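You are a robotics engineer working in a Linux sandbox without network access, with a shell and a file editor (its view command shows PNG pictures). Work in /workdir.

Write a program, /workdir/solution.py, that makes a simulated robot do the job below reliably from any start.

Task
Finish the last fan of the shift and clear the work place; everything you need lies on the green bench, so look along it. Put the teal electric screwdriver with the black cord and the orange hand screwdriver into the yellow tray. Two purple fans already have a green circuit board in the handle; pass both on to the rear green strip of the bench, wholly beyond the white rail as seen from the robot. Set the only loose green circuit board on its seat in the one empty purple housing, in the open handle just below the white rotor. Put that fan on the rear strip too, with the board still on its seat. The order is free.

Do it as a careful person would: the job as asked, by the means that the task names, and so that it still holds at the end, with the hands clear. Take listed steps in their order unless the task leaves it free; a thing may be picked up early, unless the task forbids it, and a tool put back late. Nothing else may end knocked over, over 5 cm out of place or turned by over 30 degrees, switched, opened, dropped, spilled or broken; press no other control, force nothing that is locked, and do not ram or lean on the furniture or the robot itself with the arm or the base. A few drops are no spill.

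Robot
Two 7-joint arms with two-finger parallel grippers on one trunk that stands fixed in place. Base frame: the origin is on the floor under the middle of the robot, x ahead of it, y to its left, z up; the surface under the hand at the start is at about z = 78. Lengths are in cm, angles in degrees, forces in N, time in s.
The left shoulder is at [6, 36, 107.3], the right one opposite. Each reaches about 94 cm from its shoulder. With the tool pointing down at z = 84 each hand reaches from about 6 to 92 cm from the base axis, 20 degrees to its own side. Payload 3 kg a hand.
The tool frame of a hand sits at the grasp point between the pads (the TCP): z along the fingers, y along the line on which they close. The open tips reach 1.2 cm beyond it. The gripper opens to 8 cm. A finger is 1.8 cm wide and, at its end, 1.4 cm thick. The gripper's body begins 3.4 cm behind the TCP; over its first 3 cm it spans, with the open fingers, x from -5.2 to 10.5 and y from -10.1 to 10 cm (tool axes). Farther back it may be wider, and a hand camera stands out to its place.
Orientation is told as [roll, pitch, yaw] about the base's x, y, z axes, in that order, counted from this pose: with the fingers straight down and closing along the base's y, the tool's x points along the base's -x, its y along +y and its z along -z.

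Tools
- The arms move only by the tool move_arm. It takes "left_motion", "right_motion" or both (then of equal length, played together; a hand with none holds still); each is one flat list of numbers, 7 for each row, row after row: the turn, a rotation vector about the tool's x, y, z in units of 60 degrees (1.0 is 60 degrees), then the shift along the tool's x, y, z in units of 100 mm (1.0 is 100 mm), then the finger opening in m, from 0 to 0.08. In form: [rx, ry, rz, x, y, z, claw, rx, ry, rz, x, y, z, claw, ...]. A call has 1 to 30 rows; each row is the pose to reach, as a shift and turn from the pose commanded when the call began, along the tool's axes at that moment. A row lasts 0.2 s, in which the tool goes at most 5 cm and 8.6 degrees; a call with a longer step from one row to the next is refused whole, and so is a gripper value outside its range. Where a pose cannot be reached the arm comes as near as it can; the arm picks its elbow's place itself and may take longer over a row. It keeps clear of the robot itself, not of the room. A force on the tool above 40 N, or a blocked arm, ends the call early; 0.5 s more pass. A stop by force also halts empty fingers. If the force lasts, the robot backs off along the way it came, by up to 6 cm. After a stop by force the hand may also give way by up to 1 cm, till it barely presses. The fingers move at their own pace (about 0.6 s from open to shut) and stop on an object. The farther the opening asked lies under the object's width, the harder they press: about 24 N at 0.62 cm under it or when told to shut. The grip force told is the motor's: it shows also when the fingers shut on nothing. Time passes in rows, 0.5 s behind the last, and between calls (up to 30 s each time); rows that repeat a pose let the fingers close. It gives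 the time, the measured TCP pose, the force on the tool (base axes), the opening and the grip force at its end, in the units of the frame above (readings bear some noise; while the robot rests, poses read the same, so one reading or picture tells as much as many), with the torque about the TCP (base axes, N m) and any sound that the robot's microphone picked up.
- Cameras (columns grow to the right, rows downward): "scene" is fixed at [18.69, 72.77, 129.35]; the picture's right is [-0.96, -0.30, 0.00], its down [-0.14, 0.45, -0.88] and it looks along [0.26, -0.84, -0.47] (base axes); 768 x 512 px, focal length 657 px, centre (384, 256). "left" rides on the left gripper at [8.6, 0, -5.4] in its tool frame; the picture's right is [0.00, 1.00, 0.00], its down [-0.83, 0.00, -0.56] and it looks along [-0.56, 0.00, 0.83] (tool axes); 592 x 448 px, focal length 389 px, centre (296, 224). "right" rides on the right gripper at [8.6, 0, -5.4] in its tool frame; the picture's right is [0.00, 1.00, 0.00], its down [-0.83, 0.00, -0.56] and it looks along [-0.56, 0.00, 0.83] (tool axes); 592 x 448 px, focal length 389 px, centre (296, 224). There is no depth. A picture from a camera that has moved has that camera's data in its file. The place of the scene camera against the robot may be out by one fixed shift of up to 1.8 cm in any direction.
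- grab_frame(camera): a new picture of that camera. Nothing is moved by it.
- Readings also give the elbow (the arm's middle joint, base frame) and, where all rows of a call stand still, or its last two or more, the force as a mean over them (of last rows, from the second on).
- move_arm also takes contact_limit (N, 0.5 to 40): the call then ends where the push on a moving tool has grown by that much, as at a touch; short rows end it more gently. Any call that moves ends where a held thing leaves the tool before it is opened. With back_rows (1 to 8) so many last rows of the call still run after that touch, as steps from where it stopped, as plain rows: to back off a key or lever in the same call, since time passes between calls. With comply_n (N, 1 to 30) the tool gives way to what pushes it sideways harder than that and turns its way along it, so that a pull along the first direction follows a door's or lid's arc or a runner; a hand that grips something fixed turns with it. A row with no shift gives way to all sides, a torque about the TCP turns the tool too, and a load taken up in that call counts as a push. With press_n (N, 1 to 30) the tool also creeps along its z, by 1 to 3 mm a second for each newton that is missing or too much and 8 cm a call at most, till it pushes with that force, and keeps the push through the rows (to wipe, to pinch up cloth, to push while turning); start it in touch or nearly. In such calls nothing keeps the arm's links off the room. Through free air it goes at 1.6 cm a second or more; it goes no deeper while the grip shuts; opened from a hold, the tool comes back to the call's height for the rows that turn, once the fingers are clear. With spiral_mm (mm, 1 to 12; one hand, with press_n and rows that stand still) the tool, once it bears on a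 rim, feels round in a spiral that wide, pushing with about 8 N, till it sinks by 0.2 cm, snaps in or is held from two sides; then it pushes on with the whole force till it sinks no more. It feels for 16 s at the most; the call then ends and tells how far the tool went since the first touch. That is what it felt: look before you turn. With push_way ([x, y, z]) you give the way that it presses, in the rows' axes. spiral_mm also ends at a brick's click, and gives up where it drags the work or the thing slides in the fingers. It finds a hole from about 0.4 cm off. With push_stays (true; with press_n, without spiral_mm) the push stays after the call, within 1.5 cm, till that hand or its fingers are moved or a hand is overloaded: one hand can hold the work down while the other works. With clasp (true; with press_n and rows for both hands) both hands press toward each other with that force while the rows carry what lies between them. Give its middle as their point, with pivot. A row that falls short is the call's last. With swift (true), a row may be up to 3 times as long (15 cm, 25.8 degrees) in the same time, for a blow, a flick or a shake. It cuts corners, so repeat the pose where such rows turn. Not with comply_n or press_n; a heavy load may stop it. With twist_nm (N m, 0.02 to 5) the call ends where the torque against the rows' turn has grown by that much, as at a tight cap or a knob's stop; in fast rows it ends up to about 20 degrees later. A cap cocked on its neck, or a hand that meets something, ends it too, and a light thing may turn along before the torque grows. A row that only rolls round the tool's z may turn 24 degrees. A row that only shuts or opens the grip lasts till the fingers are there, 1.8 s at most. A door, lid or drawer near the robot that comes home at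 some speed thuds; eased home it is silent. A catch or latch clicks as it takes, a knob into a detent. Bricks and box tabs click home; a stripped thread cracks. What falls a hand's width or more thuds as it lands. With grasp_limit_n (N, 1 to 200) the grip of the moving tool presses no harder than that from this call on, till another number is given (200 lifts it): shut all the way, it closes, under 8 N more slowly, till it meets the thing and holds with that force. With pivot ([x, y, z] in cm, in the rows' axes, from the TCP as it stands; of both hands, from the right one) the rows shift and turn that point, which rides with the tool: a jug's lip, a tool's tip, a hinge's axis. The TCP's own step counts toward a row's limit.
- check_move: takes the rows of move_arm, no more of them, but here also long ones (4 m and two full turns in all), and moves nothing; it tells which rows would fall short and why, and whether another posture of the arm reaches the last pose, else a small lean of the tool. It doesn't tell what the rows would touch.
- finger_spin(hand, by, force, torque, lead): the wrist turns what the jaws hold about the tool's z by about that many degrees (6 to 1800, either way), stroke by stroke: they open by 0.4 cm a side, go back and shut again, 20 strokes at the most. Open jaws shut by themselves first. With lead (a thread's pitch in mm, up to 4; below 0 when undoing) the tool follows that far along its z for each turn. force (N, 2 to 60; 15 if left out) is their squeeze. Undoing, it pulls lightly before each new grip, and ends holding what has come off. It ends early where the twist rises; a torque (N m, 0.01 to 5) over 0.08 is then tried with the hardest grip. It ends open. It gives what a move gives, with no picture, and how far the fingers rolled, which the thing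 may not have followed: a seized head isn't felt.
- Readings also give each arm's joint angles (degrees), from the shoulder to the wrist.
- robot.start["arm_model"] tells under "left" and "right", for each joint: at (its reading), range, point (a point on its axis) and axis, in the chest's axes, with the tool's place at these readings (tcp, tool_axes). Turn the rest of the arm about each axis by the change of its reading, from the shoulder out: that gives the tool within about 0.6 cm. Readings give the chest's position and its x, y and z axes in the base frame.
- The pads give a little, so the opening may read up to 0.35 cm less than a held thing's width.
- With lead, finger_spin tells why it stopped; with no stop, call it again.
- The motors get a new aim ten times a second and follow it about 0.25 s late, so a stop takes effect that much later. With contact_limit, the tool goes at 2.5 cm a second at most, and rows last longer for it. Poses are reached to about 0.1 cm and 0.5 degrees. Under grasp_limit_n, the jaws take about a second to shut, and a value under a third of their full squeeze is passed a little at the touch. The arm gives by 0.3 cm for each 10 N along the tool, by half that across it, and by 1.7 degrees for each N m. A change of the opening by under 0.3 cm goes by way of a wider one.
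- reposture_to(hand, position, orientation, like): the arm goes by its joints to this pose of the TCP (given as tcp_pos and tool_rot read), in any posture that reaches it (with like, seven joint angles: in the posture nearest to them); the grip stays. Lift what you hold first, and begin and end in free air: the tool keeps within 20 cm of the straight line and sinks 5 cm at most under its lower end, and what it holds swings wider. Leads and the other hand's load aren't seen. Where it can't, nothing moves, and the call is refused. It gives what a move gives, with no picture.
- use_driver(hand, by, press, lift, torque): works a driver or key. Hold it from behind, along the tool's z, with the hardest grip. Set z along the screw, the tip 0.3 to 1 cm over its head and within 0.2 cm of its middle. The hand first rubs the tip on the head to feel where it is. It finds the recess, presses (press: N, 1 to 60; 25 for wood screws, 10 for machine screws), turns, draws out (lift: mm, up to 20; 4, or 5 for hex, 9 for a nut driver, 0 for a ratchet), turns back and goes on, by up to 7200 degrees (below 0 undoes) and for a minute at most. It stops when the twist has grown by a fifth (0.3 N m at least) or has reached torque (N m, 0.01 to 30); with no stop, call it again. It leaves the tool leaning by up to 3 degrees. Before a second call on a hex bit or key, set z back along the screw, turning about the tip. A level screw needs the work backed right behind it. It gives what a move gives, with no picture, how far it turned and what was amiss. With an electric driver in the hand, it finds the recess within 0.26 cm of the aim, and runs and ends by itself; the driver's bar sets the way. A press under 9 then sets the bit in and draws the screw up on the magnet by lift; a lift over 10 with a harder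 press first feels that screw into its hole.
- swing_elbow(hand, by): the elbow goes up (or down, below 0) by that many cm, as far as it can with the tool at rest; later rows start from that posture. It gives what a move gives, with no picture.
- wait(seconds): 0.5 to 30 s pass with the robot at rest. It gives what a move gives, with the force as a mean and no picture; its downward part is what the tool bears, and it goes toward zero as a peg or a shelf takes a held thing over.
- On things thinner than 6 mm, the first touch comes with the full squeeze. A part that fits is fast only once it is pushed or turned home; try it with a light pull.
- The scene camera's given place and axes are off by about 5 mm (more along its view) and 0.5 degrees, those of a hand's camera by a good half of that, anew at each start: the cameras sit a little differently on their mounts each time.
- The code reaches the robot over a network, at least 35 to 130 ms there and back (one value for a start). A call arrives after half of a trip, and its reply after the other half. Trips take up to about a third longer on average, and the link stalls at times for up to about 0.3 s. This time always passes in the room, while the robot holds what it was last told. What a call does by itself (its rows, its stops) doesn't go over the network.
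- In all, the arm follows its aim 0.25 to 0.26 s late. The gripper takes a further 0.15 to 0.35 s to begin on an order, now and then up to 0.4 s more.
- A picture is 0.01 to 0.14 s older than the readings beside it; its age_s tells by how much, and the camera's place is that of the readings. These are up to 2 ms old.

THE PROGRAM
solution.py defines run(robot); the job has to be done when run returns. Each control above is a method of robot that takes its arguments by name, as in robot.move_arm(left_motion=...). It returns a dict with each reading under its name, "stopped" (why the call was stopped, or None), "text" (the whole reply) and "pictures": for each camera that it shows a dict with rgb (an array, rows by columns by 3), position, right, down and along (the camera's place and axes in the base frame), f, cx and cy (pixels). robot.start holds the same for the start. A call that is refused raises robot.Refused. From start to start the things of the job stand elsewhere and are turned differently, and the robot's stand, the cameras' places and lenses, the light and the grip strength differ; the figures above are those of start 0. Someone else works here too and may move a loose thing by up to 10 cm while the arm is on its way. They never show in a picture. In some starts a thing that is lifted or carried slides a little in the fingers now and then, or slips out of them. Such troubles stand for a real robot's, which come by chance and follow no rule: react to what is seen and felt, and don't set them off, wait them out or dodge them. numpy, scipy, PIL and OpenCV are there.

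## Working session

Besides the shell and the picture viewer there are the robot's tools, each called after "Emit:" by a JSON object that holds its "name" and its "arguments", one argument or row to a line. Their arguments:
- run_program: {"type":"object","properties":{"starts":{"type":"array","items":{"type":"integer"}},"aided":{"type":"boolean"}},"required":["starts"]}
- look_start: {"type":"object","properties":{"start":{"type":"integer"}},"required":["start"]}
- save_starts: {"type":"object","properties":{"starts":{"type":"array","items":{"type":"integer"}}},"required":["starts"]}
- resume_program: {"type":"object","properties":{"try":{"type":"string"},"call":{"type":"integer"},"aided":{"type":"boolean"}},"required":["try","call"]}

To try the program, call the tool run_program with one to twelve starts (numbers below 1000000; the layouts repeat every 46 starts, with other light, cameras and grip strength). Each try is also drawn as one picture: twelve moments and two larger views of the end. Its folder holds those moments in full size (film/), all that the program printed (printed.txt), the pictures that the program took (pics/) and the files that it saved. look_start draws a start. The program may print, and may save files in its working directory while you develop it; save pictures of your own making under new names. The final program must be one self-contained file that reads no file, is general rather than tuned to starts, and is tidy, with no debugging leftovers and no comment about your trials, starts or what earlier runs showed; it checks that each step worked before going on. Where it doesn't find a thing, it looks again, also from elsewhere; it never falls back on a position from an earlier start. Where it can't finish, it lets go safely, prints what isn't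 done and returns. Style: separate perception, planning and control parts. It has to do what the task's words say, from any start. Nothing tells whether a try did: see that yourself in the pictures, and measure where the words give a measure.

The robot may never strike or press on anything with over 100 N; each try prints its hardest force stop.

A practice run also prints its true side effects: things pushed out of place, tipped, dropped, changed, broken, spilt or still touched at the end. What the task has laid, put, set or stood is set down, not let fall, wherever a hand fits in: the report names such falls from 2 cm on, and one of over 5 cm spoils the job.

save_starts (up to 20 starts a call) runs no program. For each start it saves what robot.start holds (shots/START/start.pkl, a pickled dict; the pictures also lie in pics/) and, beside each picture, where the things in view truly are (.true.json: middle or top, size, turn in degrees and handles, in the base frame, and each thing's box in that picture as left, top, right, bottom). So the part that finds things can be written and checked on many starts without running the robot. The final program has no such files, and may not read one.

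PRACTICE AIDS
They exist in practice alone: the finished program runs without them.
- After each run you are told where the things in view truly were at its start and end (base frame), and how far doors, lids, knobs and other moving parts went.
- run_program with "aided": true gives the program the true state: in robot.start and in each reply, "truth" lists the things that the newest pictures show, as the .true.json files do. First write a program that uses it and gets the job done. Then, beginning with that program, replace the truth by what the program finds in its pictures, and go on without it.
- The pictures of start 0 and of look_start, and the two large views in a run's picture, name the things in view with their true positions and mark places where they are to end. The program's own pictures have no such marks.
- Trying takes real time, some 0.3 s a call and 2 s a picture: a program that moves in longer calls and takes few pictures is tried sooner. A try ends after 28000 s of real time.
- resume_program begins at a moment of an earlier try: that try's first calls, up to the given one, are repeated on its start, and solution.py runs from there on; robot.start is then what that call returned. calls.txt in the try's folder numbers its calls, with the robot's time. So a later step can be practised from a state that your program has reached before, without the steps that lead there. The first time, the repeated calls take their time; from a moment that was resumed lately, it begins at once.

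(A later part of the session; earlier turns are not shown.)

Emit:
{"name": "run_program", "arguments": {
  "starts": [1,2,3,4,5,6]
}}

```text
start 1: the program ran to its end; ended at 686 s after 346 calls; force stops 0; side effects: none; picture: runs/025_start1/film.png
truly, at the start (base frame, cm): electric screwdriver middle [29.7, -26.0, 79.9], turned 7.0 degrees; yellow tray middle [50.8, -39.7, 80.0], turned -91.0 degrees; hand screwdriver middle [28.2, 21.5, 79.5], turned -91.0 degrees; right finished fan housing middle [63.0, 18.7, 81.3], turned -93.0 degrees; rear bench strip top [84.0, 1.0, 78.0], turned -90.0 degrees; left finished fan housing middle [63.0, 28.0, 81.3], turned -96.0 degrees; circuit board middle [43.3, 8.2, 78.4], turned -77.0 degrees; current fan board seat top [42.7, -0.5, 80.8], turned 83.0 degrees; current fan housing middle [42.0, -0.8, 80.5], turned 83.0 degrees; wide display plug middle [58.3, 18.7, 81.6], turned 57.0 degrees; display lead middle [61.3, 18.0, 82.4]; motor lead middle [62.2, 20.5, 82.6]; screw tray middle [43.2, -14.9, 79.5], turned -100.0 degrees; narrow motor plug middle [60.6, 21.5, 81.5], turned -93.0 degrees; fitted circuit board middle [62.3, 18.5, 82.1], turned -93.0 degrees; wide display plug middle [60.3, 25.6, 81.5], turned -96.0 degrees
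truly, at the end (base frame, cm): electric screwdriver middle [48.8, -38.3, 80.6], turned -65.0 degrees; yellow tray middle [50.8, -39.7, 80.0], turned -91.0 degrees; hand screwdriver middle [53.2, -44.5, 79.8], turned -165.0 degrees; right finished fan housing middle [81.3, 16.2, 80.5], turned -89.0 degrees; left finished fan housing middle [81.4, 28.1, 80.5], turned -90.0 degrees; screwdriver plug middle [57.6, -71.0, 86.5], turned -90.0 degrees; screwdriver cord middle [35.0, -58.8, 78.2]; direction switch middle [48.0, -42.0, 80.8], slid to 0.01 (shut 0.0, open 1.4); start lever middle [50.3, -35.0, 80.4], turned to -0.0 degrees (shut 0.0, open 8.0); torque ring middle [57.8, -34.6, 79.8], turned to 44.7 degrees (shut 0.0, open 180.0); screwdriver bit middle [60.6, -33.4, 79.5], turned to -0.0 degrees (shut 0.0, open 360.0)
truly, parts that move: current fan rotor turns from 0 (shut) to 360 (open) degrees: 0 at the start, -0.2 to 3.2 on the way, 2.8 at the end; torque ring turns from 0 (shut) to 180 (open) degrees: 45 at the start, 44.7 to 45 on the way, 44.7 at the end; start lever turns from 0 (shut) to 8 (open) degrees: -0 at the start, -0 to -0 on the way, -0 at the end; direction switch slides from 0 (shut) to 14 (open) mm: 0 at the start, 0 to 0.2 on the way, 0.1 at the end; screwdriver bit turns from 0 (shut) to 360 (open) degrees: -0 at the start, -0 to -0 on the way, -0 at the end; left finished fan rotor turns from 0 (shut) to 360 (open) degrees: -0.1 at the start, -0.1 to -0.1 on the way, -0.1 at the end; right finished fan rotor turns from 0 (shut) to 360 (open) degrees: -0.4 at the start, -0.4 to -0.4 on the way, -0.4 at the end
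hand screwdriver into the tray: the left arm fell short
All done.

start 2: the program ran to its end; ended at 614 s after 306 calls; force stops 0; side effects: none; picture: runs/025_start2/film.png
truly, at the start (base frame, cm): electric screwdriver middle [34.8, -25.9, 79.9], turned 7.0 degrees; yellow tray middle [54.6, -41.8, 80.0], turned -10.0 degrees; hand screwdriver middle [55.1, 30.9, 79.5], turned 89.0 degrees; right finished fan housing middle [68.0, 18.7, 81.3], turned -93.0 degrees; rear bench strip top [89.0, 1.0, 78.0], turned -90.0 degrees; left finished fan housing middle [68.0, 28.0, 81.3], turned -96.0 degrees; circuit board middle [60.7, -1.1, 78.4], turned -145.0 degrees; current fan board seat top [47.3, 3.2, 80.8], turned 132.0 degrees; current fan housing middle [47.0, 2.5, 80.5], turned 132.0 degrees; screw middle [46.5, -17.0, 80.1], turned -32.0 degrees; screw middle [46.6, -16.4, 80.1], turned -70.0 degrees; screw middle [46.7, -15.8, 80.1], turned -48.0 degrees; screw middle [46.8, -15.2, 80.1], turned -28.0 degrees; screw middle [47.0, -14.6, 80.1], turned -29.0 degrees; screw middle [46.3, -14.5, 80.1], turned -57.0 degrees; screw middle [47.1, -14.0, 80.1], turned -23.0 degrees
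truly, at the end (base frame, cm): electric screwdriver middle [56.5, -44.4, 80.6], turned 16.0 degrees; yellow tray middle [54.6, -41.9, 80.0], turned -9.0 degrees; hand screwdriver middle [49.2, -43.9, 79.8], turned 97.0 degrees; right finished fan housing middle [86.3, 15.8, 80.5], turned -90.0 degrees; rear bench strip top [89.0, 1.0, 78.0], turned -90.0 degrees; left finished fan housing middle [86.3, 27.9, 80.5], turned -90.0 degrees; circuit board middle [81.4, -15.2, 81.2], turned -179.0 degrees; current fan board seat top [81.3, -15.2, 80.8], turned -180.0 degrees; current fan housing middle [81.6, -15.8, 80.5], turned -180.0 degrees; screwdriver cord middle [45.0, -65.2, 79.2]; screwdriver plug middle [62.6, -71.0, 86.5], turned -90.0 degrees; start lever middle [53.5, -42.4, 80.4], turned to -0.0 degrees (shut 0.0, open 8.0); direction switch middle [60.0, -45.8, 80.8], slid to -0.0 (shut 0.0, open 1.4); torque ring middle [54.2, -35.0, 79.8], turned to 45.0 degrees (shut 0.0, open 180.0); screwdriver bit middle [53.4, -32.1, 79.5], turned to 0.0 degrees (shut 0.0, open 360.0)
truly, parts that move: direction switch slides from 0 (shut) to 14 (open) mm: 0 at the start, 0 to 0.9 on the way, -0 at the end; start lever turns from 0 (shut) to 8 (open) degrees: -0 at the start, -0 to -0 on the way, -0 at the end; current fan rotor turns from 0 (shut) to 360 (open) degrees: 0 at the start, -1.6 to 0.3 on the way, -1.6 at the end; screwdriver bit turns from 0 (shut) to 360 (open) degrees: -0 at the start, -0 to -0 on the way, 0 at the end; torque ring turns from 0 (shut) to 180 (open) degrees: 45 at the start, 45 to 45 on the way, 45 at the end; right finished fan rotor turns from 0 (shut) to 360 (open) degrees: -0 at the start, -0 to 0.2 on the way, 0.2 at the end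; left finished fan rotor turns from 0 (shut) to 360 (open) degrees: 0.1 at the start, 0.1 to 0.1 on the way, 0.1 at the end
board onto its seat: no camera gets a view of it
last fan onto the rear strip: its board is not seated
board onto its seat: no camera gets a view of it
last fan onto the rear strip: its board is not seated
board onto its seat: no camera gets a view of it
last fan onto the rear strip: its board is not seated
Not done: board onto its seat; last fan onto the rear strip

start 3: the program ran to its end; ended at 1152 s after 540 calls; force stops 1, the hardest at 40 N; side effects: none; picture: runs/025_start3/film.png
truly, at the start (base frame, cm): electric screwdriver middle [29.8, -25.9, 79.9], turned 7.0 degrees; yellow tray middle [51.9, -39.9, 80.0], turned 171.0 degrees; hand screwdriver middle [42.9, 17.9, 79.5], turned -84.0 degrees; right finished fan housing middle [63.0, 18.7, 81.3], turned -93.0 degrees; rear bench strip top [84.0, 1.0, 78.0], turned -90.0 degrees; left finished fan housing middle [63.0, 28.0, 81.3], turned -96.0 degrees; circuit board middle [53.5, 0.7, 78.4], turned 171.0 degrees; current fan board seat top [34.1, 1.1, 80.8], turned -91.0 degrees; current fan housing middle [34.8, 1.4, 80.5], turned -91.0 degrees; display lead middle [62.0, 26.3, 82.6]; narrow motor plug middle [58.4, 28.6, 81.6], turned 4.0 degrees; motor lead middle [61.4, 28.7, 82.4]; motor lead middle [62.2, 20.5, 82.6]; wide display plug middle [58.3, 18.7, 81.6], turned 57.0 degrees; wide display plug middle [60.3, 25.7, 81.5], turned -96.0 degrees; display lead middle [61.3, 18.0, 82.4]
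truly, at the end (base frame, cm): electric screwdriver middle [30.0, -25.9, 79.9], turned 5.0 degrees; yellow tray middle [51.9, -39.9, 80.0], turned 171.0 degrees; hand screwdriver middle [57.6, -38.2, 79.8], turned -83.0 degrees; right finished fan housing middle [81.6, 16.0, 80.5], turned -90.0 degrees; rear bench strip top [84.0, 1.0, 78.0], turned -90.0 degrees; left finished fan housing middle [81.5, 28.0, 80.5], turned -90.0 degrees; circuit board middle [80.9, 3.6, 81.2], turned -90.0 degrees; current fan board seat top [80.8, 3.5, 80.8], turned -90.0 degrees; current fan housing middle [81.5, 3.8, 80.5], turned -90.0 degrees; screwdriver plug middle [57.6, -71.0, 86.5], turned -90.0 degrees; screwdriver cord middle [38.6, -63.8, 78.6]
truly, parts that move: torque ring turns from 0 (shut) to 180 (open) degrees: 45 at the start, 45 to 45 on the way, 45 at the end; start lever turns from 0 (shut) to 8 (open) degrees: -0 at the start, -0 to -0 on the way, -0 at the end; voltage knob turns from 0 (shut) to 240 (open) degrees: 0 at the start, 0 to 0 on the way, 0 at the end; tester switch turns from 0 (shut) to 24 (open) degrees: -0 at the start, -0 to -0 on the way, -0 at the end; current fan rotor turns from 0 (shut) to 360 (open) degrees: 0 at the start, -127.9 to 0.2 on the way, -91.5 at the end; left finished fan rotor turns from 0 (shut) to 360 (open) degrees: -0 at the start, -0 to -0 on the way, -0 at the end; right finished fan rotor turns from 0 (shut) to 360 (open) degrees: -0 at the start, -0.2 to -0 on the way, -0.2 at the end; screwdriver bit turns from 0 (shut) to 360 (open) degrees: -0 at the start, -0 to -0 on the way, -0 at the end
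board onto its seat: the held board or the fan under it is not where it should be
last fan onto the rear strip: stopped in row 10 (left hand): the force on the tool passed its limit at 40 N (the readings are from after the stop); the commanded pose is now the measured one
last fan onto the rear strip: no hand has a way to move the fan
electric screwdriver into the tray: stopped in row 4 (left hand): the held thing left the tool; the commanded pose is now the measured one
electric screwdriver into the tray: the left arm fell short
electric screwdriver into the tray: the left arm fell short
electric screwdriver into the tray: the left arm fell short
electric screwdriver into the tray: the left arm fell short
electric screwdriver into the tray: the left arm fell short
electric screwdriver into the tray: the left arm fell short
electric screwdriver into the tray: the left arm fell short
electric screwdriver into the tray: the left arm fell short
electric screwdriver into the tray: the left arm fell short
electric screwdriver into the tray: the left arm fell short
electric screwdriver into the tray: the left arm fell short
electric screwdriver into the tray: the left arm fell short
electric screwdriver into the tray: the left arm fell short
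electric screwdriver into the tray: the left arm fell short
electric screwdriver into the tray: the left arm fell short
electric screwdriver into the tray: the left arm fell short
electric screwdriver into the tray: the left arm fell short
electric screwdriver into the tray: the left arm fell short
electric screwdriver into the tray: the left arm fell short
electric screwdriver into the tray: the left arm fell short
electric screwdriver into the tray: the left arm fell short
electric screwdriver into the tray: the left arm fell short
electric screwdriver into the tray: the left arm fell short
electric screwdriver into the tray: the left arm fell short
electric screwdriver into the tray: the left arm fell short
electric screwdriver into the tray: the left arm fell short
electric screwdriver into the tray: the left arm fell short
Not done: electric screwdriver into the tray

start 4: the program ran to its end; ended at 517 s after 267 calls; force stops 0; side effects: none; picture: runs/025_start4/film.png
truly, at the start (base frame, cm): electric screwdriver middle [34.7, -16.0, 79.9], turned 7.0 degrees; yellow tray middle [55.8, -29.7, 80.0], turned -91.0 degrees; hand screwdriver middle [43.9, 32.3, 79.5], turned -175.0 degrees; right finished fan housing middle [68.0, 28.7, 81.3], turned -93.0 degrees; rear bench strip top [89.0, 11.0, 78.0], turned -90.0 degrees; left finished fan housing middle [68.0, 38.0, 81.3], turned -96.0 degrees; circuit board middle [61.8, 8.0, 78.4], turned 147.0 degrees; current fan board seat top [45.9, 13.9, 80.8], turned -68.0 degrees; current fan housing middle [46.4, 14.4, 80.5], turned -68.0 degrees; current fan rotor middle [50.9, 16.2, 82.0], turned to 0.0 degrees (shut 0.0, open 360.0); motor lead middle [44.5, 15.1, 81.6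]; display lead middle [45.3, 12.9, 81.6]; narrow motor plug middle [41.7, 13.7, 80.8], turned 46.0 degrees; wide display plug middle [42.4, 11.9, 80.8], turned 17.0 degrees; wide display plug middle [63.3, 28.7, 81.6], turned 57.0 degrees; display lead middle [66.3, 28.0, 82.4]
truly, at the end (base frame, cm): electric screwdriver middle [53.9, -31.9, 80.6], turned -65.0 degrees; yellow tray middle [55.8, -29.7, 80.0], turned -91.0 degrees; hand screwdriver middle [53.3, -24.2, 79.8], turned 14.0 degrees; right finished fan housing middle [86.3, 26.0, 80.5], turned -90.0 degrees; left finished fan housing middle [86.2, 38.1, 80.5], turned -89.0 degrees; circuit board middle [85.7, 13.9, 81.2], turned -90.0 degrees; current fan board seat top [85.7, 13.8, 80.8], turned -90.0 degrees; current fan housing middle [86.3, 14.1, 80.5], turned -90.0 degrees; screwdriver plug middle [62.6, -61.0, 86.5], turned -90.0 degrees; screwdriver cord middle [43.2, -56.0, 79.2]; direction switch middle [53.1, -35.5, 80.8], slid to 0.02 (shut 0.0, open 1.4)
truly, parts that move: current fan rotor turns from 0 (shut) to 360 (open) degrees: 0 at the start, -0.4 to 0.6 on the way, 0.5 at the end; torque ring turns from 0 (shut) to 180 (open) degrees: 45 at the start, 45 to 45 on the way, 45 at the end; screwdriver bit turns from 0 (shut) to 360 (open) degrees: -0 at the start, -0 to -0 on the way, -0 at the end; right finished fan rotor turns from 0 (shut) to 360 (open) degrees: -0 at the start, -0 to -0 on the way, -0 at the end; direction switch slides from 0 (shut) to 14 (open) mm: 0 at the start, 0 to 0.9 on the way, 0.2 at the end; start lever turns from 0 (shut) to 8 (open) degrees: -0 at the start, -0 to -0 on the way, -0 at the end; left finished fan rotor turns from 0 (shut) to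 360 (open) degrees: -0 at the start, -0 to -0 on the way, 0 at the end
All done.

start 5: the program ran to its end; ended at 746 s after 376 calls; force stops 0; side effects: none; picture: runs/025_start5/film.png
truly, at the start (base frame, cm): electric screwdriver middle [34.7, -21.0, 79.9], turned 7.0 degrees; yellow tray middle [58.8, -36.6, 80.1], turned 176.0 degrees; hand screwdriver middle [43.4, 21.9, 79.5], turned -8.0 degrees; right finished fan housing middle [68.0, 23.7, 81.3], turned -93.0 degrees; rear bench strip top [89.0, 6.0, 78.0], turned -90.0 degrees; left finished fan housing middle [68.0, 33.0, 81.3], turned -96.0 degrees; circuit board middle [60.0, -7.8, 78.4], turned -173.0 degrees; current fan board seat top [48.8, 7.6, 80.8], turned -135.0 degrees; current fan housing middle [49.5, 7.4, 80.5], turned -135.0 degrees; motor lead middle [67.2, 25.5, 82.6]; display lead middle [66.3, 23.0, 82.4]; display lead middle [67.0, 31.2, 82.6]; wide display plug middle [63.3, 23.7, 81.6], turned 57.0 degrees; fitted circuit board middle [67.3, 23.5, 82.1], turned -93.0 degrees; narrow motor plug middle [65.6, 26.5, 81.5], turned -93.0 degrees; motor lead middle [66.5, 33.7, 82.4]
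truly, at the end (base frame, cm): electric screwdriver middle [57.4, -38.3, 80.6], turned 22.0 degrees; yellow tray middle [58.9, -36.6, 80.0], turned 176.0 degrees; hand screwdriver middle [64.3, -33.8, 79.8], turned -78.0 degrees; right finished fan housing middle [86.6, 20.2, 80.5], turned -90.0 degrees; rear bench strip top [89.0, 6.0, 78.0], turned -90.0 degrees; left finished fan housing middle [86.7, 32.1, 80.5], turned -90.0 degrees; circuit board middle [84.5, -15.6, 81.2], turned -120.0 degrees; current fan board seat top [84.5, -15.7, 80.8], turned -121.0 degrees; current fan housing middle [85.2, -15.8, 80.5], turned -121.0 degrees; screwdriver plug middle [62.6, -66.0, 86.5], turned -90.0 degrees; screwdriver cord middle [48.5, -61.9, 79.2]; start lever middle [54.2, -36.6, 80.4], turned to -0.0 degrees (shut 0.0, open 8.0); torque ring middle [54.2, -29.1, 79.8], turned to 45.0 degrees (shut 0.0, open 180.0)
truly, parts that move: current fan rotor turns from 0 (shut) to 360 (open) degrees: 0 at the start, -147.8 to 0 on the way, -143.8 at the end; start lever turns from 0 (shut) to 8 (open) degrees: -0 at the start, -0 to -0 on the way, -0 at the end; voltage knob turns from 0 (shut) to 240 (open) degrees: 0 at the start, 0 to 0 on the way, 0 at the end; tester switch turns from 0 (shut) to 24 (open) degrees: -0 at the start, -0 to -0 on the way, -0 at the end; screwdriver bit turns from 0 (shut) to 360 (open) degrees: -0 at the start, -0 to -0 on the way, -0 at the end; right finished fan rotor turns from 0 (shut) to 360 (open) degrees: -0 at the start, -0.2 to -0 on the way, -0.2 at the end; direction switch slides from 0 (shut) to 14 (open) mm: 0 at the start, 0 to 0 on the way, 0 at the end; torque ring turns from 0 (shut) to 180 (open) degrees: 45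 at the start, 45 to 45 on the way, 45 at the end
board onto its seat: the held board or the fan under it is not where it should be
board onto its seat: the right arm fell short
board onto its seat: the fingers met 0.0 cm instead of 0.9 cm
last fan onto the rear strip: stopped in row 11 (right hand): the held thing left the tool; the commanded pose is now the measured one
All done.

start 6: the program ran to its end; ended at 1351 s after 723 calls; force stops 0; side effects: board tipped; board was dropped, not set down; picture: runs/025_start6/film.png
truly, at the start (base frame, cm): electric screwdriver middle [29.7, -26.0, 79.9], turned 7.0 degrees; yellow tray middle [50.8, -39.7, 80.0], turned -91.0 degrees; hand screwdriver middle [47.3, 36.3, 79.5], turned -88.0 degrees; right finished fan housing middle [63.0, 18.7, 81.3], turned -93.0 degrees; rear bench strip top [84.0, 1.0, 78.0], turned -90.0 degrees; left finished fan housing middle [63.0, 28.0, 81.3], turned -96.0 degrees; circuit board middle [46.7, 10.2, 78.4], turned -77.0 degrees; current fan board seat top [37.8, 10.4, 80.8], turned -170.0 degrees; current fan housing middle [38.2, 9.8, 80.5], turned -170.0 degrees; left finished fan rotor middle [67.8, 27.5, 82.8], turned to -0.0 degrees (shut 0.0, open 360.0); display lead middle [62.0, 26.2, 82.6]; motor lead middle [61.5, 28.7, 82.4]; fitted circuit board middle [62.3, 27.7, 82.1], turned -96.0 degrees; motor lead middle [62.2, 20.5, 82.6]; right finished fan rotor middle [67.8, 18.5, 82.8], turned to -0.0 degrees (shut 0.0, open 360.0); wide display plug middle [60.3, 25.6, 81.5], turned -96.0 degrees
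truly, at the end (base frame, cm): electric screwdriver middle [49.0, -41.3, 80.6], turned -66.0 degrees; yellow tray middle [50.9, -39.6, 80.0], turned -91.0 degrees; hand screwdriver middle [48.1, -34.4, 79.7], turned 13.0 degrees; right finished fan housing middle [82.3, 16.0, 80.5], turned -89.0 degrees; rear bench strip top [84.0, 1.0, 78.0], turned -90.0 degrees; left finished fan housing middle [81.5, 28.0, 80.5], turned -90.0 degrees; circuit board middle [39.8, 7.3, 78.4], turned 33.0 degrees; current fan board seat top [35.1, 3.3, 80.8], turned -145.0 degrees; current fan housing middle [35.7, 3.0, 80.5], turned -145.0 degrees; screwdriver plug middle [57.6, -71.0, 86.5], turned -90.0 degrees; direction switch middle [48.1, -44.9, 80.9], slid to -0.0 (shut 0.0, open 1.4); screwdriver cord middle [33.8, -57.0, 77.6]; start lever middle [50.5, -38.0, 80.4], turned to -0.0 degrees (shut 0.0, open 8.0); torque ring middle [58.0, -37.7, 79.8], turned to 44.3 degrees (shut 0.0, open 180.0); screwdriver bit middle [60.8, -36.5, 79.5], turned to -0.0 degrees (shut 0.0, open 360.0)
truly, parts that move: left finished fan rotor turns from 0 (shut) to 360 (open) degrees: -0 at the start, -0.1 to -0 on the way, -0.1 at the end; right finished fan rotor turns from 0 (shut) to 360 (open) degrees: -0 at the start, -3.3 to -0 on the way, -3.3 at the end; current fan rotor turns from 0 (shut) to 360 (open) degrees: 0 at the start, -1.6 to 1.1 on the way, -1.4 at the end; torque ring turns from 0 (shut) to 180 (open) degrees: 45 at the start, 44.3 to 45 on the way, 44.3 at the end; screwdriver bit turns from 0 (shut) to 360 (open) degrees: -0 at the start, -0 to -0 on the way, -0 at the end; voltage knob turns from 0 (shut) to 240 (open) degrees: 0 at the start, 0 to 0 on the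 way, 0 at the end; tester switch turns from 0 (shut) to 24 (open) degrees: -0 at the start, -0 to -0 on the way, -0 at the end; start lever turns from 0 (shut) to 8 (open) degrees: -0 at the start, -0 to -0 on the way, -0 at the end
second finished fan onto the rear strip: the held thing met something on its way down
second finished fan onto the rear strip: the fan is no longer where it was
second finished fan onto the rear strip: the fingers met 0.0 cm instead of 4.2 cm
second finished fan onto the rear strip: the fan is no longer where it was
second finished fan onto the rear strip: the fingers met 0.0 cm instead of 4.2 cm
second finished fan onto the rear strip: the fan is no longer where it was
board onto its seat: the fingers met 0.0 cm instead of 0.9 cm
board onto its seat: the held board or the fan under it is not where it should be
board onto its seat: stopped in row 7 (right hand): the held thing left the tool; the commanded pose is now the measured one
board onto its seat: the held board or the fan under it is not where it should be
last fan onto the rear strip: its board is not seated
hand screwdriver into the tray: stopped in row 3 (left hand): the held thing left the tool; the commanded pose is now the measured one
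hand screwdriver into the tray: the right arm fell short
electric screwdriver into the tray: the left arm fell short
board onto its seat: the circuit board is nowhere to be seen
last fan onto the rear strip: its board is not seated
board onto its seat: the circuit board is nowhere to be seen
last fan onto the rear strip: its board is not seated
board onto its seat: the left arm fell short
board onto its seat: the circuit board is nowhere to be seen
last fan onto the rear strip: its board is not seated
Not done: board onto its seat; last fan onto the rear strip
```

```bash
cd /workdir; for s in 1 2 3 4 5 6; do echo == $s; tail -1 runs/025_start$s/log.txt; grep -E "sag|TROUBLE|unwind" runs/025_start$s/log.txt | cut -c1-200 | head -14; done
```

```text
== 1
1325 end
 299    sag 4.8 left (42.00 58.00 112.00|0.0 -0.0 0.0) [30, -41, -50, 134, -31, 77, -5] [-31, -24, 0, 136, 0, 68, -31]
 407    sag 4.4 right (42.60 8.24 84.63|-167.3 -0.8 0.0) [-2, 40, 54, 118, -46, 46, -112] [50, 24, 0, 122, 1, 35, -143]
 590    sag 5.1 right (41.01 13.54 89.66|-123.1 34.2 0.0) [-8, 40, 58, 124, -99, 20, -111] [51, 21, 0, 135, -16, -11, -169]
 597    sag 4.4 right (41.44 18.72 88.40|150.6 9.2 0.0) [15, 46, 53, 100, -53, 60, -60] [59, 31, 0, 104, -13, 46, -83]
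 605    sag 8.9 right (41.93 16.97 88.40|-119.4 9.2 0.0) [34, 29, 23, 114, -18, 31, -173] [56, 26, 0, 115, 2, 30, -186]
 875    sag 3.6 left (42.00 58.00 112.00|0.0 -0.0 0.0) [25, -37, -48, 134, -27, 75, -8] [-31, -24, 0, 136, 0, 68, -31]
 968    sag 3.4 right (42.00 -58.00 112.00|0.0 -0.0 0.0) [23, -36, -46, 135, -26, 74, -8] [-31, -24, 0, 136, 0, 68, -31]
1051    sag 5.3 left (42.00 58.00 112.00|0.0 -0.0 0.0) [30, -42, -51, 134, -32, 77, -4] [-31, -24, 0, 136, 0, 68, -31]
1135    sag 5.1 right (42.00 -58.00 112.00|0.0 -0.0 0.0) [31, -41, -51, 134, -32, 78, -4] [-31, -24, 0, 136, 0, 68, -31]
1140    sag 3.1 left (80.23 32.12 89.70|90.5 34.2 0.0) [145, -59, -134, 76, -5, 59, 88] [-4, 49, 0, 73, 38, 66, 68]
1144    sag 3.2 left (79.99 20.21 89.70|91.3 34.2 0.0) [154, -58, -134, 78, -5, 52, 96] [5, 48, 0, 75, 40, 59, 75]
1167    sag 7.9 left (80.18 47.46 88.14|-169.4 9.2 0.0) [158, -44, -163, 85, -16, 44, -169] [-9, 44, 0, 85, 0, 43, -178]
1177    sag 3.2 left (80.08 43.40 89.72|-119.3 34.2 0.0) [144, -50, -134, 89, -81, 60, -76] [-2, 40, 0, 91, -48, 40, -86]
1183    TROUBLE FellShort the left arm fell short (78.28 3.01 97.73|-160.3 33.5 -0.3) [164, -83, -88, 78, -117, 88, -99]
== 2
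1167 end
 314    sag 5.9 left (43.64 4.69 87.70|152.1 34.2 0.0) [106, 39, -76, 148, -59, -32, -99] [33, 11, 0, 137, -130, 4, -46]
 338    sag 3.8 left (61.45 -1.11 84.63|-14.2 -0.8 0.0) [72, 48, -44, 98, 41, 51, -4] [34, 37, 0, 101, 0, 42, 20]
 345    sag 6.5 left (61.09 -0.37 84.63|65.8 -0.8 0.0) [49, 38, -17, 101, 14, 44, 91] [34, 36, 0, 102, -1, 43, 100]
 787    sag 10.5 right (34.71 -19.74 96.98|96.0 34.2 0.0) [13, -20, 30, 154, -20, 65, -45] [43, -17, 0, 153, -29, 69, -36]
1059    sag 3.1 left (77.78 -13.33 89.70|160.7 34.2 0.0) [13, 70, 42, 56, -69, 40, -134] [35, 61, 0, 61, -20, 27, -149]
1074    sag 3.1 left (51.93 -38.74 107.10|130.9 34.2 0.0) [36, 62, 53, 49, -61, 54, -150] [59, 51, 0, 54, -8, 42, -165]
1120    sag 4.4 left (77.78 -13.31 89.70|160.7 34.2 0.0) [9, 74, 53, 56, -81, 45, -132] [35, 61, 0, 61, -20, 27, -149]
1128    sag 4.2 left (51.92 -38.74 107.10|130.8 34.2 0.0) [32, 67, 66, 50, -74, 58, -148] [59, 51, 0, 54, -8, 42, -166]
1132    sag 5.2 left (46.48 -40.86 94.62|130.6 34.2 0.0) [33, 72, 60, 59, -82, 49, -135] [63, 55, 0, 64, -16, 29, -155]
1136    sag 4.1 left (51.93 -38.72 107.10|130.9 34.2 0.0) [32, 66, 64, 49, -72, 58, -149] [59, 51, 0, 54, -8, 42, -165]
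1150    sag 5.9 left (42.00 58.00 112.00|0.0 -0.0 0.0) [-145, 43, 127, 133, -34, 79, -3] [-31, -24, 0, 136, 0, 68, -31]
== 3
1840 end
 443    TROUBLE Trouble the held board or the fan under it is not where it should be (30.53 5.88 86.42|87.7 -24.0 -7.6) [40, 13, 8, 150, -48, -10, 10]
 697    sag 3.8 left (27.07 3.11 86.00|-167.3 -0.0 0.0) [152, 27, -86, 154, 51, 35, -146] [57, -1, 0, 158, 0, 23, -110]
 736    TROUBLE Touched stopped in row 10 (left hand): the force on the tool passed its limit at 40 N (the readings are from after the stop); the commanded pose is  (41.08 2.72 84.45|-170.7 -0.2 -0.3)
 761    sag 14.1 left (31.08 -0.63 89.70|-77.3 34.2 0.0) [97, 20, -39, 124, 1, 73, -21] [60, 16, 0, 123, -10, 74, -12]
 791    sag 5.8 left (42.00 58.00 112.00|0.0 -0.0 0.0) [33, -43, -52, 134, -34, 78, -3] [-31, -24, 0, 136, 0, 68, -31]
 862    sag 5.6 right (29.84 -20.11 96.98|96.0 34.2 0.0) [-6, -41, 57, 160, 6, 66, -62] [49, -24, 0, 159, -26, 72, -33]
 939    TROUBLE Slipped stopped in row 4 (left hand): the held thing left the tool; the commanded pose is now the measured one (29.82 -26.76 83.51|-82.7 0.1 0.2) [64, 39, 6, 98, -6, 43, -10]
 957    TROUBLE FellShort the left arm fell short (31.16 -29.67 99.13|174.6 29.3 -1.1) [60, 29, 17, 95, -45, 56, -85]
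 961 > unwind left (42.00 58.00 112.00|0.0 0.0 0.0)
 981    TROUBLE FellShort the left arm fell short (31.22 -29.61 98.81|173.7 28.8 -1.2) [50, 31, 29, 95, -51, 59, -83]
 986 > unwind left (42.00 58.00 112.00|0.0 0.0 0.0)
1005    TROUBLE FellShort the left arm fell short (31.18 -29.65 98.76|173.5 28.6 -1.5) [50, 31, 29, 94, -50, 59, -84]
1010 > unwind left (42.00 58.00 112.00|0.0 0.0 0.0)
1032    TROUBLE FellShort the left arm fell short (31.29 -29.74 99.04|173.8 29.5 -1.3) [50, 31, 30, 94, -52, 60, -83]
== 4
1037 end
 756    sag 3.0 left (42.79 35.89 94.62|97.5 34.2 0.0) [108, 29, -121, 155, 64, 71, 40] [-12, -16, 0, 158, 46, 51, 52]
 853    sag 4.8 left (42.00 58.00 112.00|0.0 -0.0 0.0) [30, -41, -50, 134, -31, 76, -5] [-31, -24, 0, 136, 0, 68, -31]
 944    sag 3.1 left (83.55 42.01 89.70|110.5 34.2 0.0) [15, 61, -44, 66, 76, 76, 70] [-11, 52, 0, 69, 40, 60, 79]
 978    sag 4.8 left (82.54 11.06 89.75|-130.0 34.2 0.0) [54, 70, -54, 62, 20, 54, -110] [24, 56, 0, 62, -40, 58, -86]
 985    sag 3.3 left (51.65 -29.53 107.10|179.7 34.2 0.0) [94, 51, -53, 70, 11, 54, -125] [61, 39, 0, 69, -35, 59, -105]
1037    sag 4.0 left (42.00 58.00 112.00|0.0 -0.0 0.0) [26, -38, -48, 135, -28, 75, -7] [-31, -24, 0, 136, 0, 68, -31]
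== 5
1372 end
 269    sag 4.9 left (42.00 58.00 112.00|0.0 -0.0 0.0) [31, -41, -51, 134, -32, 77, -4] [-31, -24, 0, 136, 0, 68, -31]
 278    sag 3.4 right (46.22 10.58 86.00|135.2 -0.0 0.0) [6, 40, 46, 110, -39, 48, -61] [49, 28, 0, 113, 0, 39, -86]
 434    TROUBLE Trouble the held board or the fan under it is not where it should be (46.88 9.66 86.34|45.5 -24.1 -7.6) [44, 25, 0, 125, -50, 9, 49]
 686    TROUBLE FellShort the right arm fell short (40.57 14.25 83.11|59.6 4.9 5.6) [27, 37, 29, 109, -17, 45, 5]
 699 > unwind right (42.00 -58.00 112.00|0.0 0.0 0.0)
 779    TROUBLE Trouble the fingers met 0.0 cm instead of 0.9 cm (40.81 13.66 82.69|59.2 4.8 6.1) [24, 38, 32, 110, -19, 45, 6]
 902    TROUBLE Slipped stopped in row 11 (right hand): the held thing left the tool; the commanded pose is now the measured one (50.41 5.77 84.31|151.7 0.0 -0.5) [3, 38, 42, 112, -37, 43, -85]
1059    sag 5.3 right (39.18 22.49 84.90|172.4 -0.0 0.0) [18, 53, 52, 94, -48, 58, -86] [60, 37, 0, 98, 0, 44, -112]
1118    sag 15.6 right (32.87 -15.37 96.98|126.0 34.2 0.0) [29, -24, 24, 159, -29, 56, -58] [52, -22, 0, 159, -39, 60, -49]
1194    sag 6.4 left (42.00 58.00 112.00|0.0 -0.0 0.0) [-5, -26, -22, 136, -11, 69, -22] [-31, -24, 0, 136, 0, 68, -31]
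== 6
2842 end
 221    TROUBLE Touched the held thing met something on its way down (77.13 16.00 82.94|-179.8 -0.3 0.0) [19, 51, -5, 76, 5, 53, -166]
 279    TROUBLE Trouble the fan is no longer where it was (56.34 21.57 85.87|155.5 0.0 0.2) [18, 16, -2, 133, 2, 31, -190]
 309    TROUBLE Trouble the fingers met 0.0 cm instead of 4.2 cm (56.11 21.56 81.85|-24.9 0.0 -0.4) [36, 23, -18, 132, 16, 27, -20]
 339    TROUBLE Trouble the fan is no longer where it was (55.30 19.44 86.35|167.6 -0.1 0.1) [32, 51, 22, 76, -20, 58, -109]
 374    TROUBLE Trouble the fingers met 0.0 cm instead of 4.2 cm (55.23 19.41 81.89|-11.0 -0.1 0.0) [53, 53, -6, 76, 6, 52, 56]
 433    TROUBLE Trouble the fan is no longer where it was (55.24 19.67 85.91|167.1 0.0 0.1) [60, 21, -40, 133, 24, 33, -192]
 443    sag 8.1 left (57.59 15.32 89.70|-103.2 34.2 0.0) [58, 24, -29, 119, -27, 53, -55] [30, 22, 0, 117, -39, 59, -47]
 862    TROUBLE Trouble the fingers met 0.0 cm instead of 0.9 cm (38.06 5.27 82.90|17.4 13.5 7.0) [81, 27, -31, 125, 38, 47, 4]
1016    TROUBLE Trouble the held board or the fan under it is not where it should be (37.91 4.73 83.19|16.9 9.8 2.5) [75, 23, -24, 128, 27, 41, 14]
1241    TROUBLE Slipped stopped in row 7 (right hand): the held thing left the tool; the commanded pose is now the measured one (35.42 5.11 85.20|32.9 4.0 -2.2) [79, 18, -23, 133, 11, 36, 14]
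1299    TROUBLE Trouble the held board or the fan under it is not where it should be (36.17 4.88 86.34|34.1 -23.7 -7.7) [110, 21, -54, 147, -15, 2, 44]
1354    TROUBLE Slipped stopped in row 3 (left hand): the held thing left the tool; the commanded pose is now the measured one (47.24 40.74 82.36|-88.0 -0.4 0.0) [44, 14, -45, 152, 30, 21, -116]
1378    sag 3.4 left (45.48 32.83 94.62|-118.0 34.2 0.0) [77, -30, -62, 155, -74, 64, -50] [13, -15, 0, 158, -55, 42, -61]
1387    sag 7.2 left (46.73 41.00 84.90|-85.9 -0.0 0.0) [105, -11, -117, 153, -24, 24, -76] [-7, 4, 0, 154, 0, 22, -93]
```

```bash
cd /workdir && grep -v " sag " runs/025_start6/log.txt | cut -c1-175 | sed -n 9,125p
```

```text
  84 > pursue  first finished fan onto the rear strip 
  90    confirm v11 True fan(63.12 27.98 78.80|-96.0 -0.0 0.0) moved 0.0 0.97
  90 > bring  fan(63.12 27.98 78.80|-96.0 -0.0 0.0) left g(0.00 -4.60 3.00|-90.0 -0.0 0.0) -> (81.64 27.98 78.00|-90.1 -0.0 0.0)
 109    still v12 0.89 (0.04 -0.02 0.00|-0.1 -0.0 0.0)
 129    carry n 11 z 83.2..83.2 w 4.21
 147    release at (76.92 27.99 81.01|179.7 0.2 0.2) w 4.21
 166    confirm v13 True fan(81.66 27.97 78.00|-90.5 -0.0 0.0) moved 0.0 0.94
 166 > pursue  second finished fan onto the rear strip 
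 170    confirm v14 True fan(63.12 18.76 78.80|-92.9 -0.0 0.0) moved 0.1 0.95
 170 > bring  fan(63.12 18.76 78.80|-92.9 -0.0 0.0) left g(0.00 -4.60 3.00|-90.0 -0.0 0.0) -> (81.62 15.98 78.00|-90.1 -0.0 0.0)
 183    still v15 0.88 (0.03 -0.04 0.00|-0.1 -0.0 0.0)
 201    carry n 11 z 83.2..83.2 w 4.18
 221  ! bring Touched the held thing met something on its way down
 221    TROUBLE Touched the held thing met something on its way down (77.13 16.00 82.94|-179.8 -0.3 0.0) [19, 51, -5, 76, 5, 53, -166]
 221    carry n 11 z 83.2..83.2 w 0.0
 239    release at (58.60 19.06 82.21|176.9 0.1 -0.3) w 0.0
 251    release at (58.52 19.05 85.18|176.9 0.2 -0.3) w 1.0
 267    confirm v16 True fan(60.46 19.71 78.00|-114.5 -0.0 0.0) moved 2.9 0.50
 267 > bring  fan(60.46 19.71 78.00|-114.5 -0.0 0.0) left g(0.00 -4.60 3.00|-90.0 -0.0 0.0) -> (81.13 15.98 78.00|-120.1 -0.0 0.0)
 279    still v17 0.25 (0.02 0.01 0.00|0.9 -0.0 0.0)
 279  ! bring Trouble the fan is no longer where it was
 279    TROUBLE Trouble the fan is no longer where it was (56.34 21.57 85.87|155.5 0.0 0.2) [18, 16, -2, 133, 2, 31, -190]
 279    release at (56.34 21.57 85.87|155.5 0.0 0.2) w 6.2
 290    confirm v18 True fan(60.30 19.66 78.80|-114.8 -0.0 0.0) moved 0.8 0.50
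 290 > bring  fan(60.30 19.66 78.80|-114.8 -0.0 0.0) left g(0.00 -4.60 3.00|90.0 -0.0 0.0) -> (81.13 15.98 78.00|-120.1 -0.0 0.0)
 296    still v19 0.45 (0.08 0.01 0.00|1.1 -0.0 0.0)
 309  ! bring Trouble the fingers met 0.0 cm instead of 4.2 cm
 309    TROUBLE Trouble the fingers met 0.0 cm instead of 4.2 cm (56.11 21.56 81.85|-24.9 0.0 -0.4) [36, 23, -18, 132, 16, 27, -20]
 309    release at (56.11 21.56 81.85|-24.9 0.0 -0.4) w 0.0
 321    confirm v20 True fan(59.85 18.44 78.00|-102.2 -0.0 0.0) moved 1.5 0.53
 323 > bring  fan(59.85 18.44 78.00|-102.2 -0.0 0.0) right g(0.00 -4.60 3.00|-90.0 -0.0 0.0) -> (81.60 -0.02 78.00|-90.1 -0.0 0.0)
 339    still v21 0.25 (0.03 0.03 0.00|2.4 -0.0 0.0)
 339  ! bring Trouble the fan is no longer where it was
 339    TROUBLE Trouble the fan is no longer where it was (55.30 19.44 86.35|167.6 -0.1 0.1) [32, 51, 22, 76, -20, 58, -109]
 339    release at (55.30 19.44 86.35|167.6 -0.1 0.1) w 6.19
 353    confirm v22 True fan(59.74 18.45 78.80|-101.0 -0.0 0.0) moved 0.8 0.47
 355 > bring  fan(59.74 18.45 78.80|-101.0 -0.0 0.0) right g(0.00 -4.60 3.00|90.0 -0.0 0.0) -> (81.60 -0.02 78.00|-90.1 -0.0 0.0)
 362    still v23 0.44 (0.09 -0.06 0.00|0.8 -0.0 0.0)
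 374  ! bring Trouble the fingers met 0.0 cm instead of 4.2 cm
 374    TROUBLE Trouble the fingers met 0.0 cm instead of 4.2 cm (55.23 19.41 81.89|-11.0 -0.1 0.0) [53, 53, -6, 76, 6, 52, 56]
 374    release at (55.23 19.41 81.89|-11.0 -0.1 0.0) w 0.0
 390    confirm v24 True fan(59.90 18.50 78.00|-103.2 -0.0 0.0) moved 0.8 0.49
 405 > bring  fan(59.90 18.50 78.00|-103.2 -0.0 0.0) left g(0.00 -4.60 3.00|-90.0 -0.0 0.0) -> (81.62 15.98 78.00|-90.1 -0.0 0.0)
 433    still v25 0.22 (-0.05 0.03 0.00|-1.8 -0.0 0.0)
 433  ! bring Trouble the fan is no longer where it was
 433    TROUBLE Trouble the fan is no longer where it was (55.24 19.67 85.91|167.1 0.0 0.1) [60, 21, -40, 133, 24, 33, -192]
 433    release at (55.24 19.67 85.91|167.1 0.0 0.1) w 6.21
 444    confirm v26 True fan(59.81 18.43 78.00|-101.5 -0.0 0.0) moved 0.1 0.50
 459 > bring  fan(59.81 18.43 78.00|-101.5 -0.0 0.0) left g(0.00 -4.60 3.00|90.0 -0.0 0.0) -> (81.62 15.98 78.00|-90.1 -0.0 0.0)
 476    still v27 0.42 (-0.03 0.09 0.00|1.3 -0.0 0.0)
 489    carry n 13 z 83.2..83.2 w 4.18
 513    release at (77.07 15.82 80.94|0.1 -0.1 -0.1) w 4.18
 521 > pursue  board onto its seat 
 526    confirm v28 True fan(38.25 9.59 78.00|-170.3 -0.0 0.0) moved 0.1 0.97
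 527    board_on_fan v28 fan(38.25 9.59 78.00|-170.3 -0.0 0.0) => None
 534    confirm v29 True circuit board(46.65 10.39 78.44|-76.7 12.0 0.0) moved 0.1 0.99
 534 > bring  fan(38.25 9.59 78.00|-170.3 -0.0 0.0) right g(0.00 -4.60 3.00|-90.0 -0.0 0.0) -> (38.25 3.59 78.00|-170.3 -0.0 0.0)
 550    still v30 0.96 (0.03 -0.04 0.00|0.0 -0.0 0.0)
 564    carry n 5 z 83.2..83.2 w 4.17
 577    release at (37.23 8.01 81.13|99.8 -0.3 0.2) w 4.17
 589    confirm v31 True fan(38.08 3.51 78.00|-170.1 -0.0 0.0) moved 0.2 0.98
 589    board_on_fan v31 fan(38.08 3.51 78.00|-170.1 -0.0 0.0) => None
 596    confirm v32 True circuit board(46.63 10.36 78.44|-76.9 12.0 0.0) moved 0.0 0.99
 625    mount_from_fan [v33 v34 v35 ..4] (38.08 3.51 78.00|-170.1 -0.0 0.0) => fit0.96(38.04 3.54 78.00|-169.9 0.0 0.0)
 629    confirm v37 True circuit board(46.63 10.39 78.44|-76.9 12.0 0.0) moved 0.0 0.99
 640    fit_tilted_board [v37 v38 v39] (46.63 10.39 78.44|-76.9 12.0 0.0) => fit0.97(46.64 10.40 78.42|-76.7 12.7 0.3)
 640 > seat_board  right None
 646    still v40 0.97 (0.05 0.02 0.01|-0.1 -0.0 0.0)
 670    carry n 25 z 82.0..85.5 w 0.92
 690    board_in_hand v41 (-1.23 -0.60 1.47|180.0 6.0 -0.0) => (-1.08 -0.57 1.65|179.8 1.6 2.1)
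 690    fan_under_hand v41 (38.04 3.54 78.00|-169.9 0.0 0.0) => (38.04 3.53 78.00|-169.7 0.0 0.0)
 779    board_in_hand v42 (-1.08 -0.57 1.65|179.8 1.6 2.1) => (-0.81 -0.55 1.69|177.7 -9.2 4.2)
 779    fan_under_hand v42 (38.04 3.53 78.00|-169.7 0.0 0.0) => (37.67 3.45 77.94|-165.6 0.0 0.0)
 802    release at (37.55 5.19 83.10|11.9 -9.2 4.1) w 0.87
 817    confirm v43 True fan(37.31 3.28 78.00|-160.7 -0.0 0.0) moved 0.4 0.90
 817    board_on_fan v43 fan(37.31 3.28 78.00|-160.7 -0.0 0.0) => (36.81 4.46 81.62|-163.7 -6.0 -5.7)
 830    fit_tilted_board [v43 v44 v45] (36.81 4.46 81.62|-163.7 -6.0 -5.7) => fit0.90(36.80 4.46 81.61|-163.4 -7.5 -6.5)
 830    seated False (-0.08 -0.52 0.45|-2.8 -7.5 -6.5)
 830 > seat_board  right True
 834    still v46 0.89 (-0.01 0.01 0.00|0.0 -0.0 0.0)
 862  ! seat_board Trouble the fingers met 0.0 cm instead of 0.9 cm
 862    TROUBLE Trouble the fingers met 0.0 cm instead of 0.9 cm (38.06 5.27 82.90|17.4 13.5 7.0) [81, 27, -31, 125, 38, 47, 4]
 862    release at (38.06 5.27 82.90|17.4 13.5 7.0) w 0.0
 877    confirm v47 True fan(37.27 3.26 78.00|-161.7 -0.0 0.0) moved 0.1 0.88
 877    board_on_fan v47 fan(37.27 3.26 78.00|-161.7 -0.0 0.0) => (36.48 5.38 81.52|-163.2 0.3 7.7)
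 891    fit_tilted_board [v47 v48 v49] (36.48 5.38 81.52|-163.2 0.3 7.7) => fit0.92(36.48 5.36 81.59|-163.1 -0.4 9.3)
 891    seated False (-0.08 -1.52 0.42|-1.4 -0.4 9.3)
 891 > seat_board  right False
 894    still v50 0.94 (0.01 0.00 -0.00|-0.1 -0.0 -0.0)
 924    carry n 3 z 85.5..85.5 w 0.92
 934    board_in_hand v51 (-1.23 -0.60 1.47|180.0 6.0 -0.0) => (-1.08 -0.57 1.46|-179.2 6.9 2.2)
 934    fan_under_hand v51 (37.28 3.23 78.00|-161.7 -0.0 0.0) => (37.35 3.28 78.01|-164.1 -0.0 0.0)
1016    board_in_hand v52 (-1.08 -0.57 1.46|-179.2 6.9 2.2) => (-1.09 -0.57 1.43|-178.9 6.1 2.2)
1016    fan_under_hand v52 (37.35 3.28 78.01|-164.1 -0.0 0.0) => None
1016  ! seat_board Trouble the held board or the fan under it is not where it should be
1016    TROUBLE Trouble the held board or the fan under it is not where it should be (37.91 4.73 83.19|16.9 9.8 2.5) [75, 23, -24, 128, 27, 41, 14]
1016    release at (37.91 4.73 83.19|16.9 9.8 2.5) w 0.92
1031    confirm v53 True fan(36.53 2.85 78.00|-154.4 -0.0 0.0) moved 0.9 0.92
1031    board_on_fan v53 fan(36.53 2.85 78.00|-154.4 -0.0 0.0) => (36.89 3.66 81.75|-168.6 11.7 -5.3)
1044    fit_tilted_board [v53 v54 v55] (36.89 3.66 81.75|-168.6 11.7 -5.3) => fit0.92(36.88 3.64 81.71|-168.6 13.0 -5.6)
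1044    seated False (-0.86 0.19 0.55|-14.3 13.0 -5.6)
1044 > seat_board  right False
1048    still v56 0.90 (-0.01 0.03 -0.00|0.1 -0.0 -0.0)
1075    carry n 5 z 85.4..85.5 w 0.93
1084    board_in_hand v57 (-1.23 -0.60 1.47|180.0 6.0 -0.0) => (-1.26 -0.63 1.46|-179.2 6.6 -0.5)
1084    fan_under_hand v57 (36.51 2.83 77.99|-154.3 -0.0 0.0) => (36.12 3.45 78.00|-151.0 -0.0 0.0)
1164    board_in_hand v58 (-1.26 -0.63 1.46|-179.2 6.6 -0.5) => (-1.28 -0.60 1.44|-179.3 6.5 -0.1)
1164    fan_under_hand v58 (36.12 3.45 78.00|-151.0 -0.0 0.0) => (35.84 3.12 78.02|-147.8 -0.0 0.0)
1184    release at (35.50 5.21 82.89|32.7 6.4 0.1) w 0.93
1199    confirm v59 True fan(35.80 2.87 78.00|-145.2 -0.0 0.0) moved 0.3 0.89
1199    board_on_fan v59 fan(35.80 2.87 78.00|-145.2 -0.0 0.0) => (34.77 3.87 81.72|-147.1 1.3 1.5)
1211    fit_tilted_board [v59 v60 v61] (34.77 3.87 81.72|-147.1 1.3 1.5) => fit0.97(34.77 3.87 81.64|-146.9 1.9 2.2)
1211    seated False (0.11 -0.65 0.52|-1.8 1.9 2.2)
1211 > seat_board  right False
1215    still v62 0.94 (-0.03 -0.00 -0.00|0.1 0.0 -0.0)
1241  ! seat_board Slipped stopped in row 7 (right hand): the held thing left the tool; the commanded pose is now the measured one
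1241    TROUBLE Slipped stopped in row 7 (right hand): the held thing left the tool; the commanded pose is now the measured one (35.42 5.11 85.20|32.9 4.0 -2.2) [79, 18, -23, 
```

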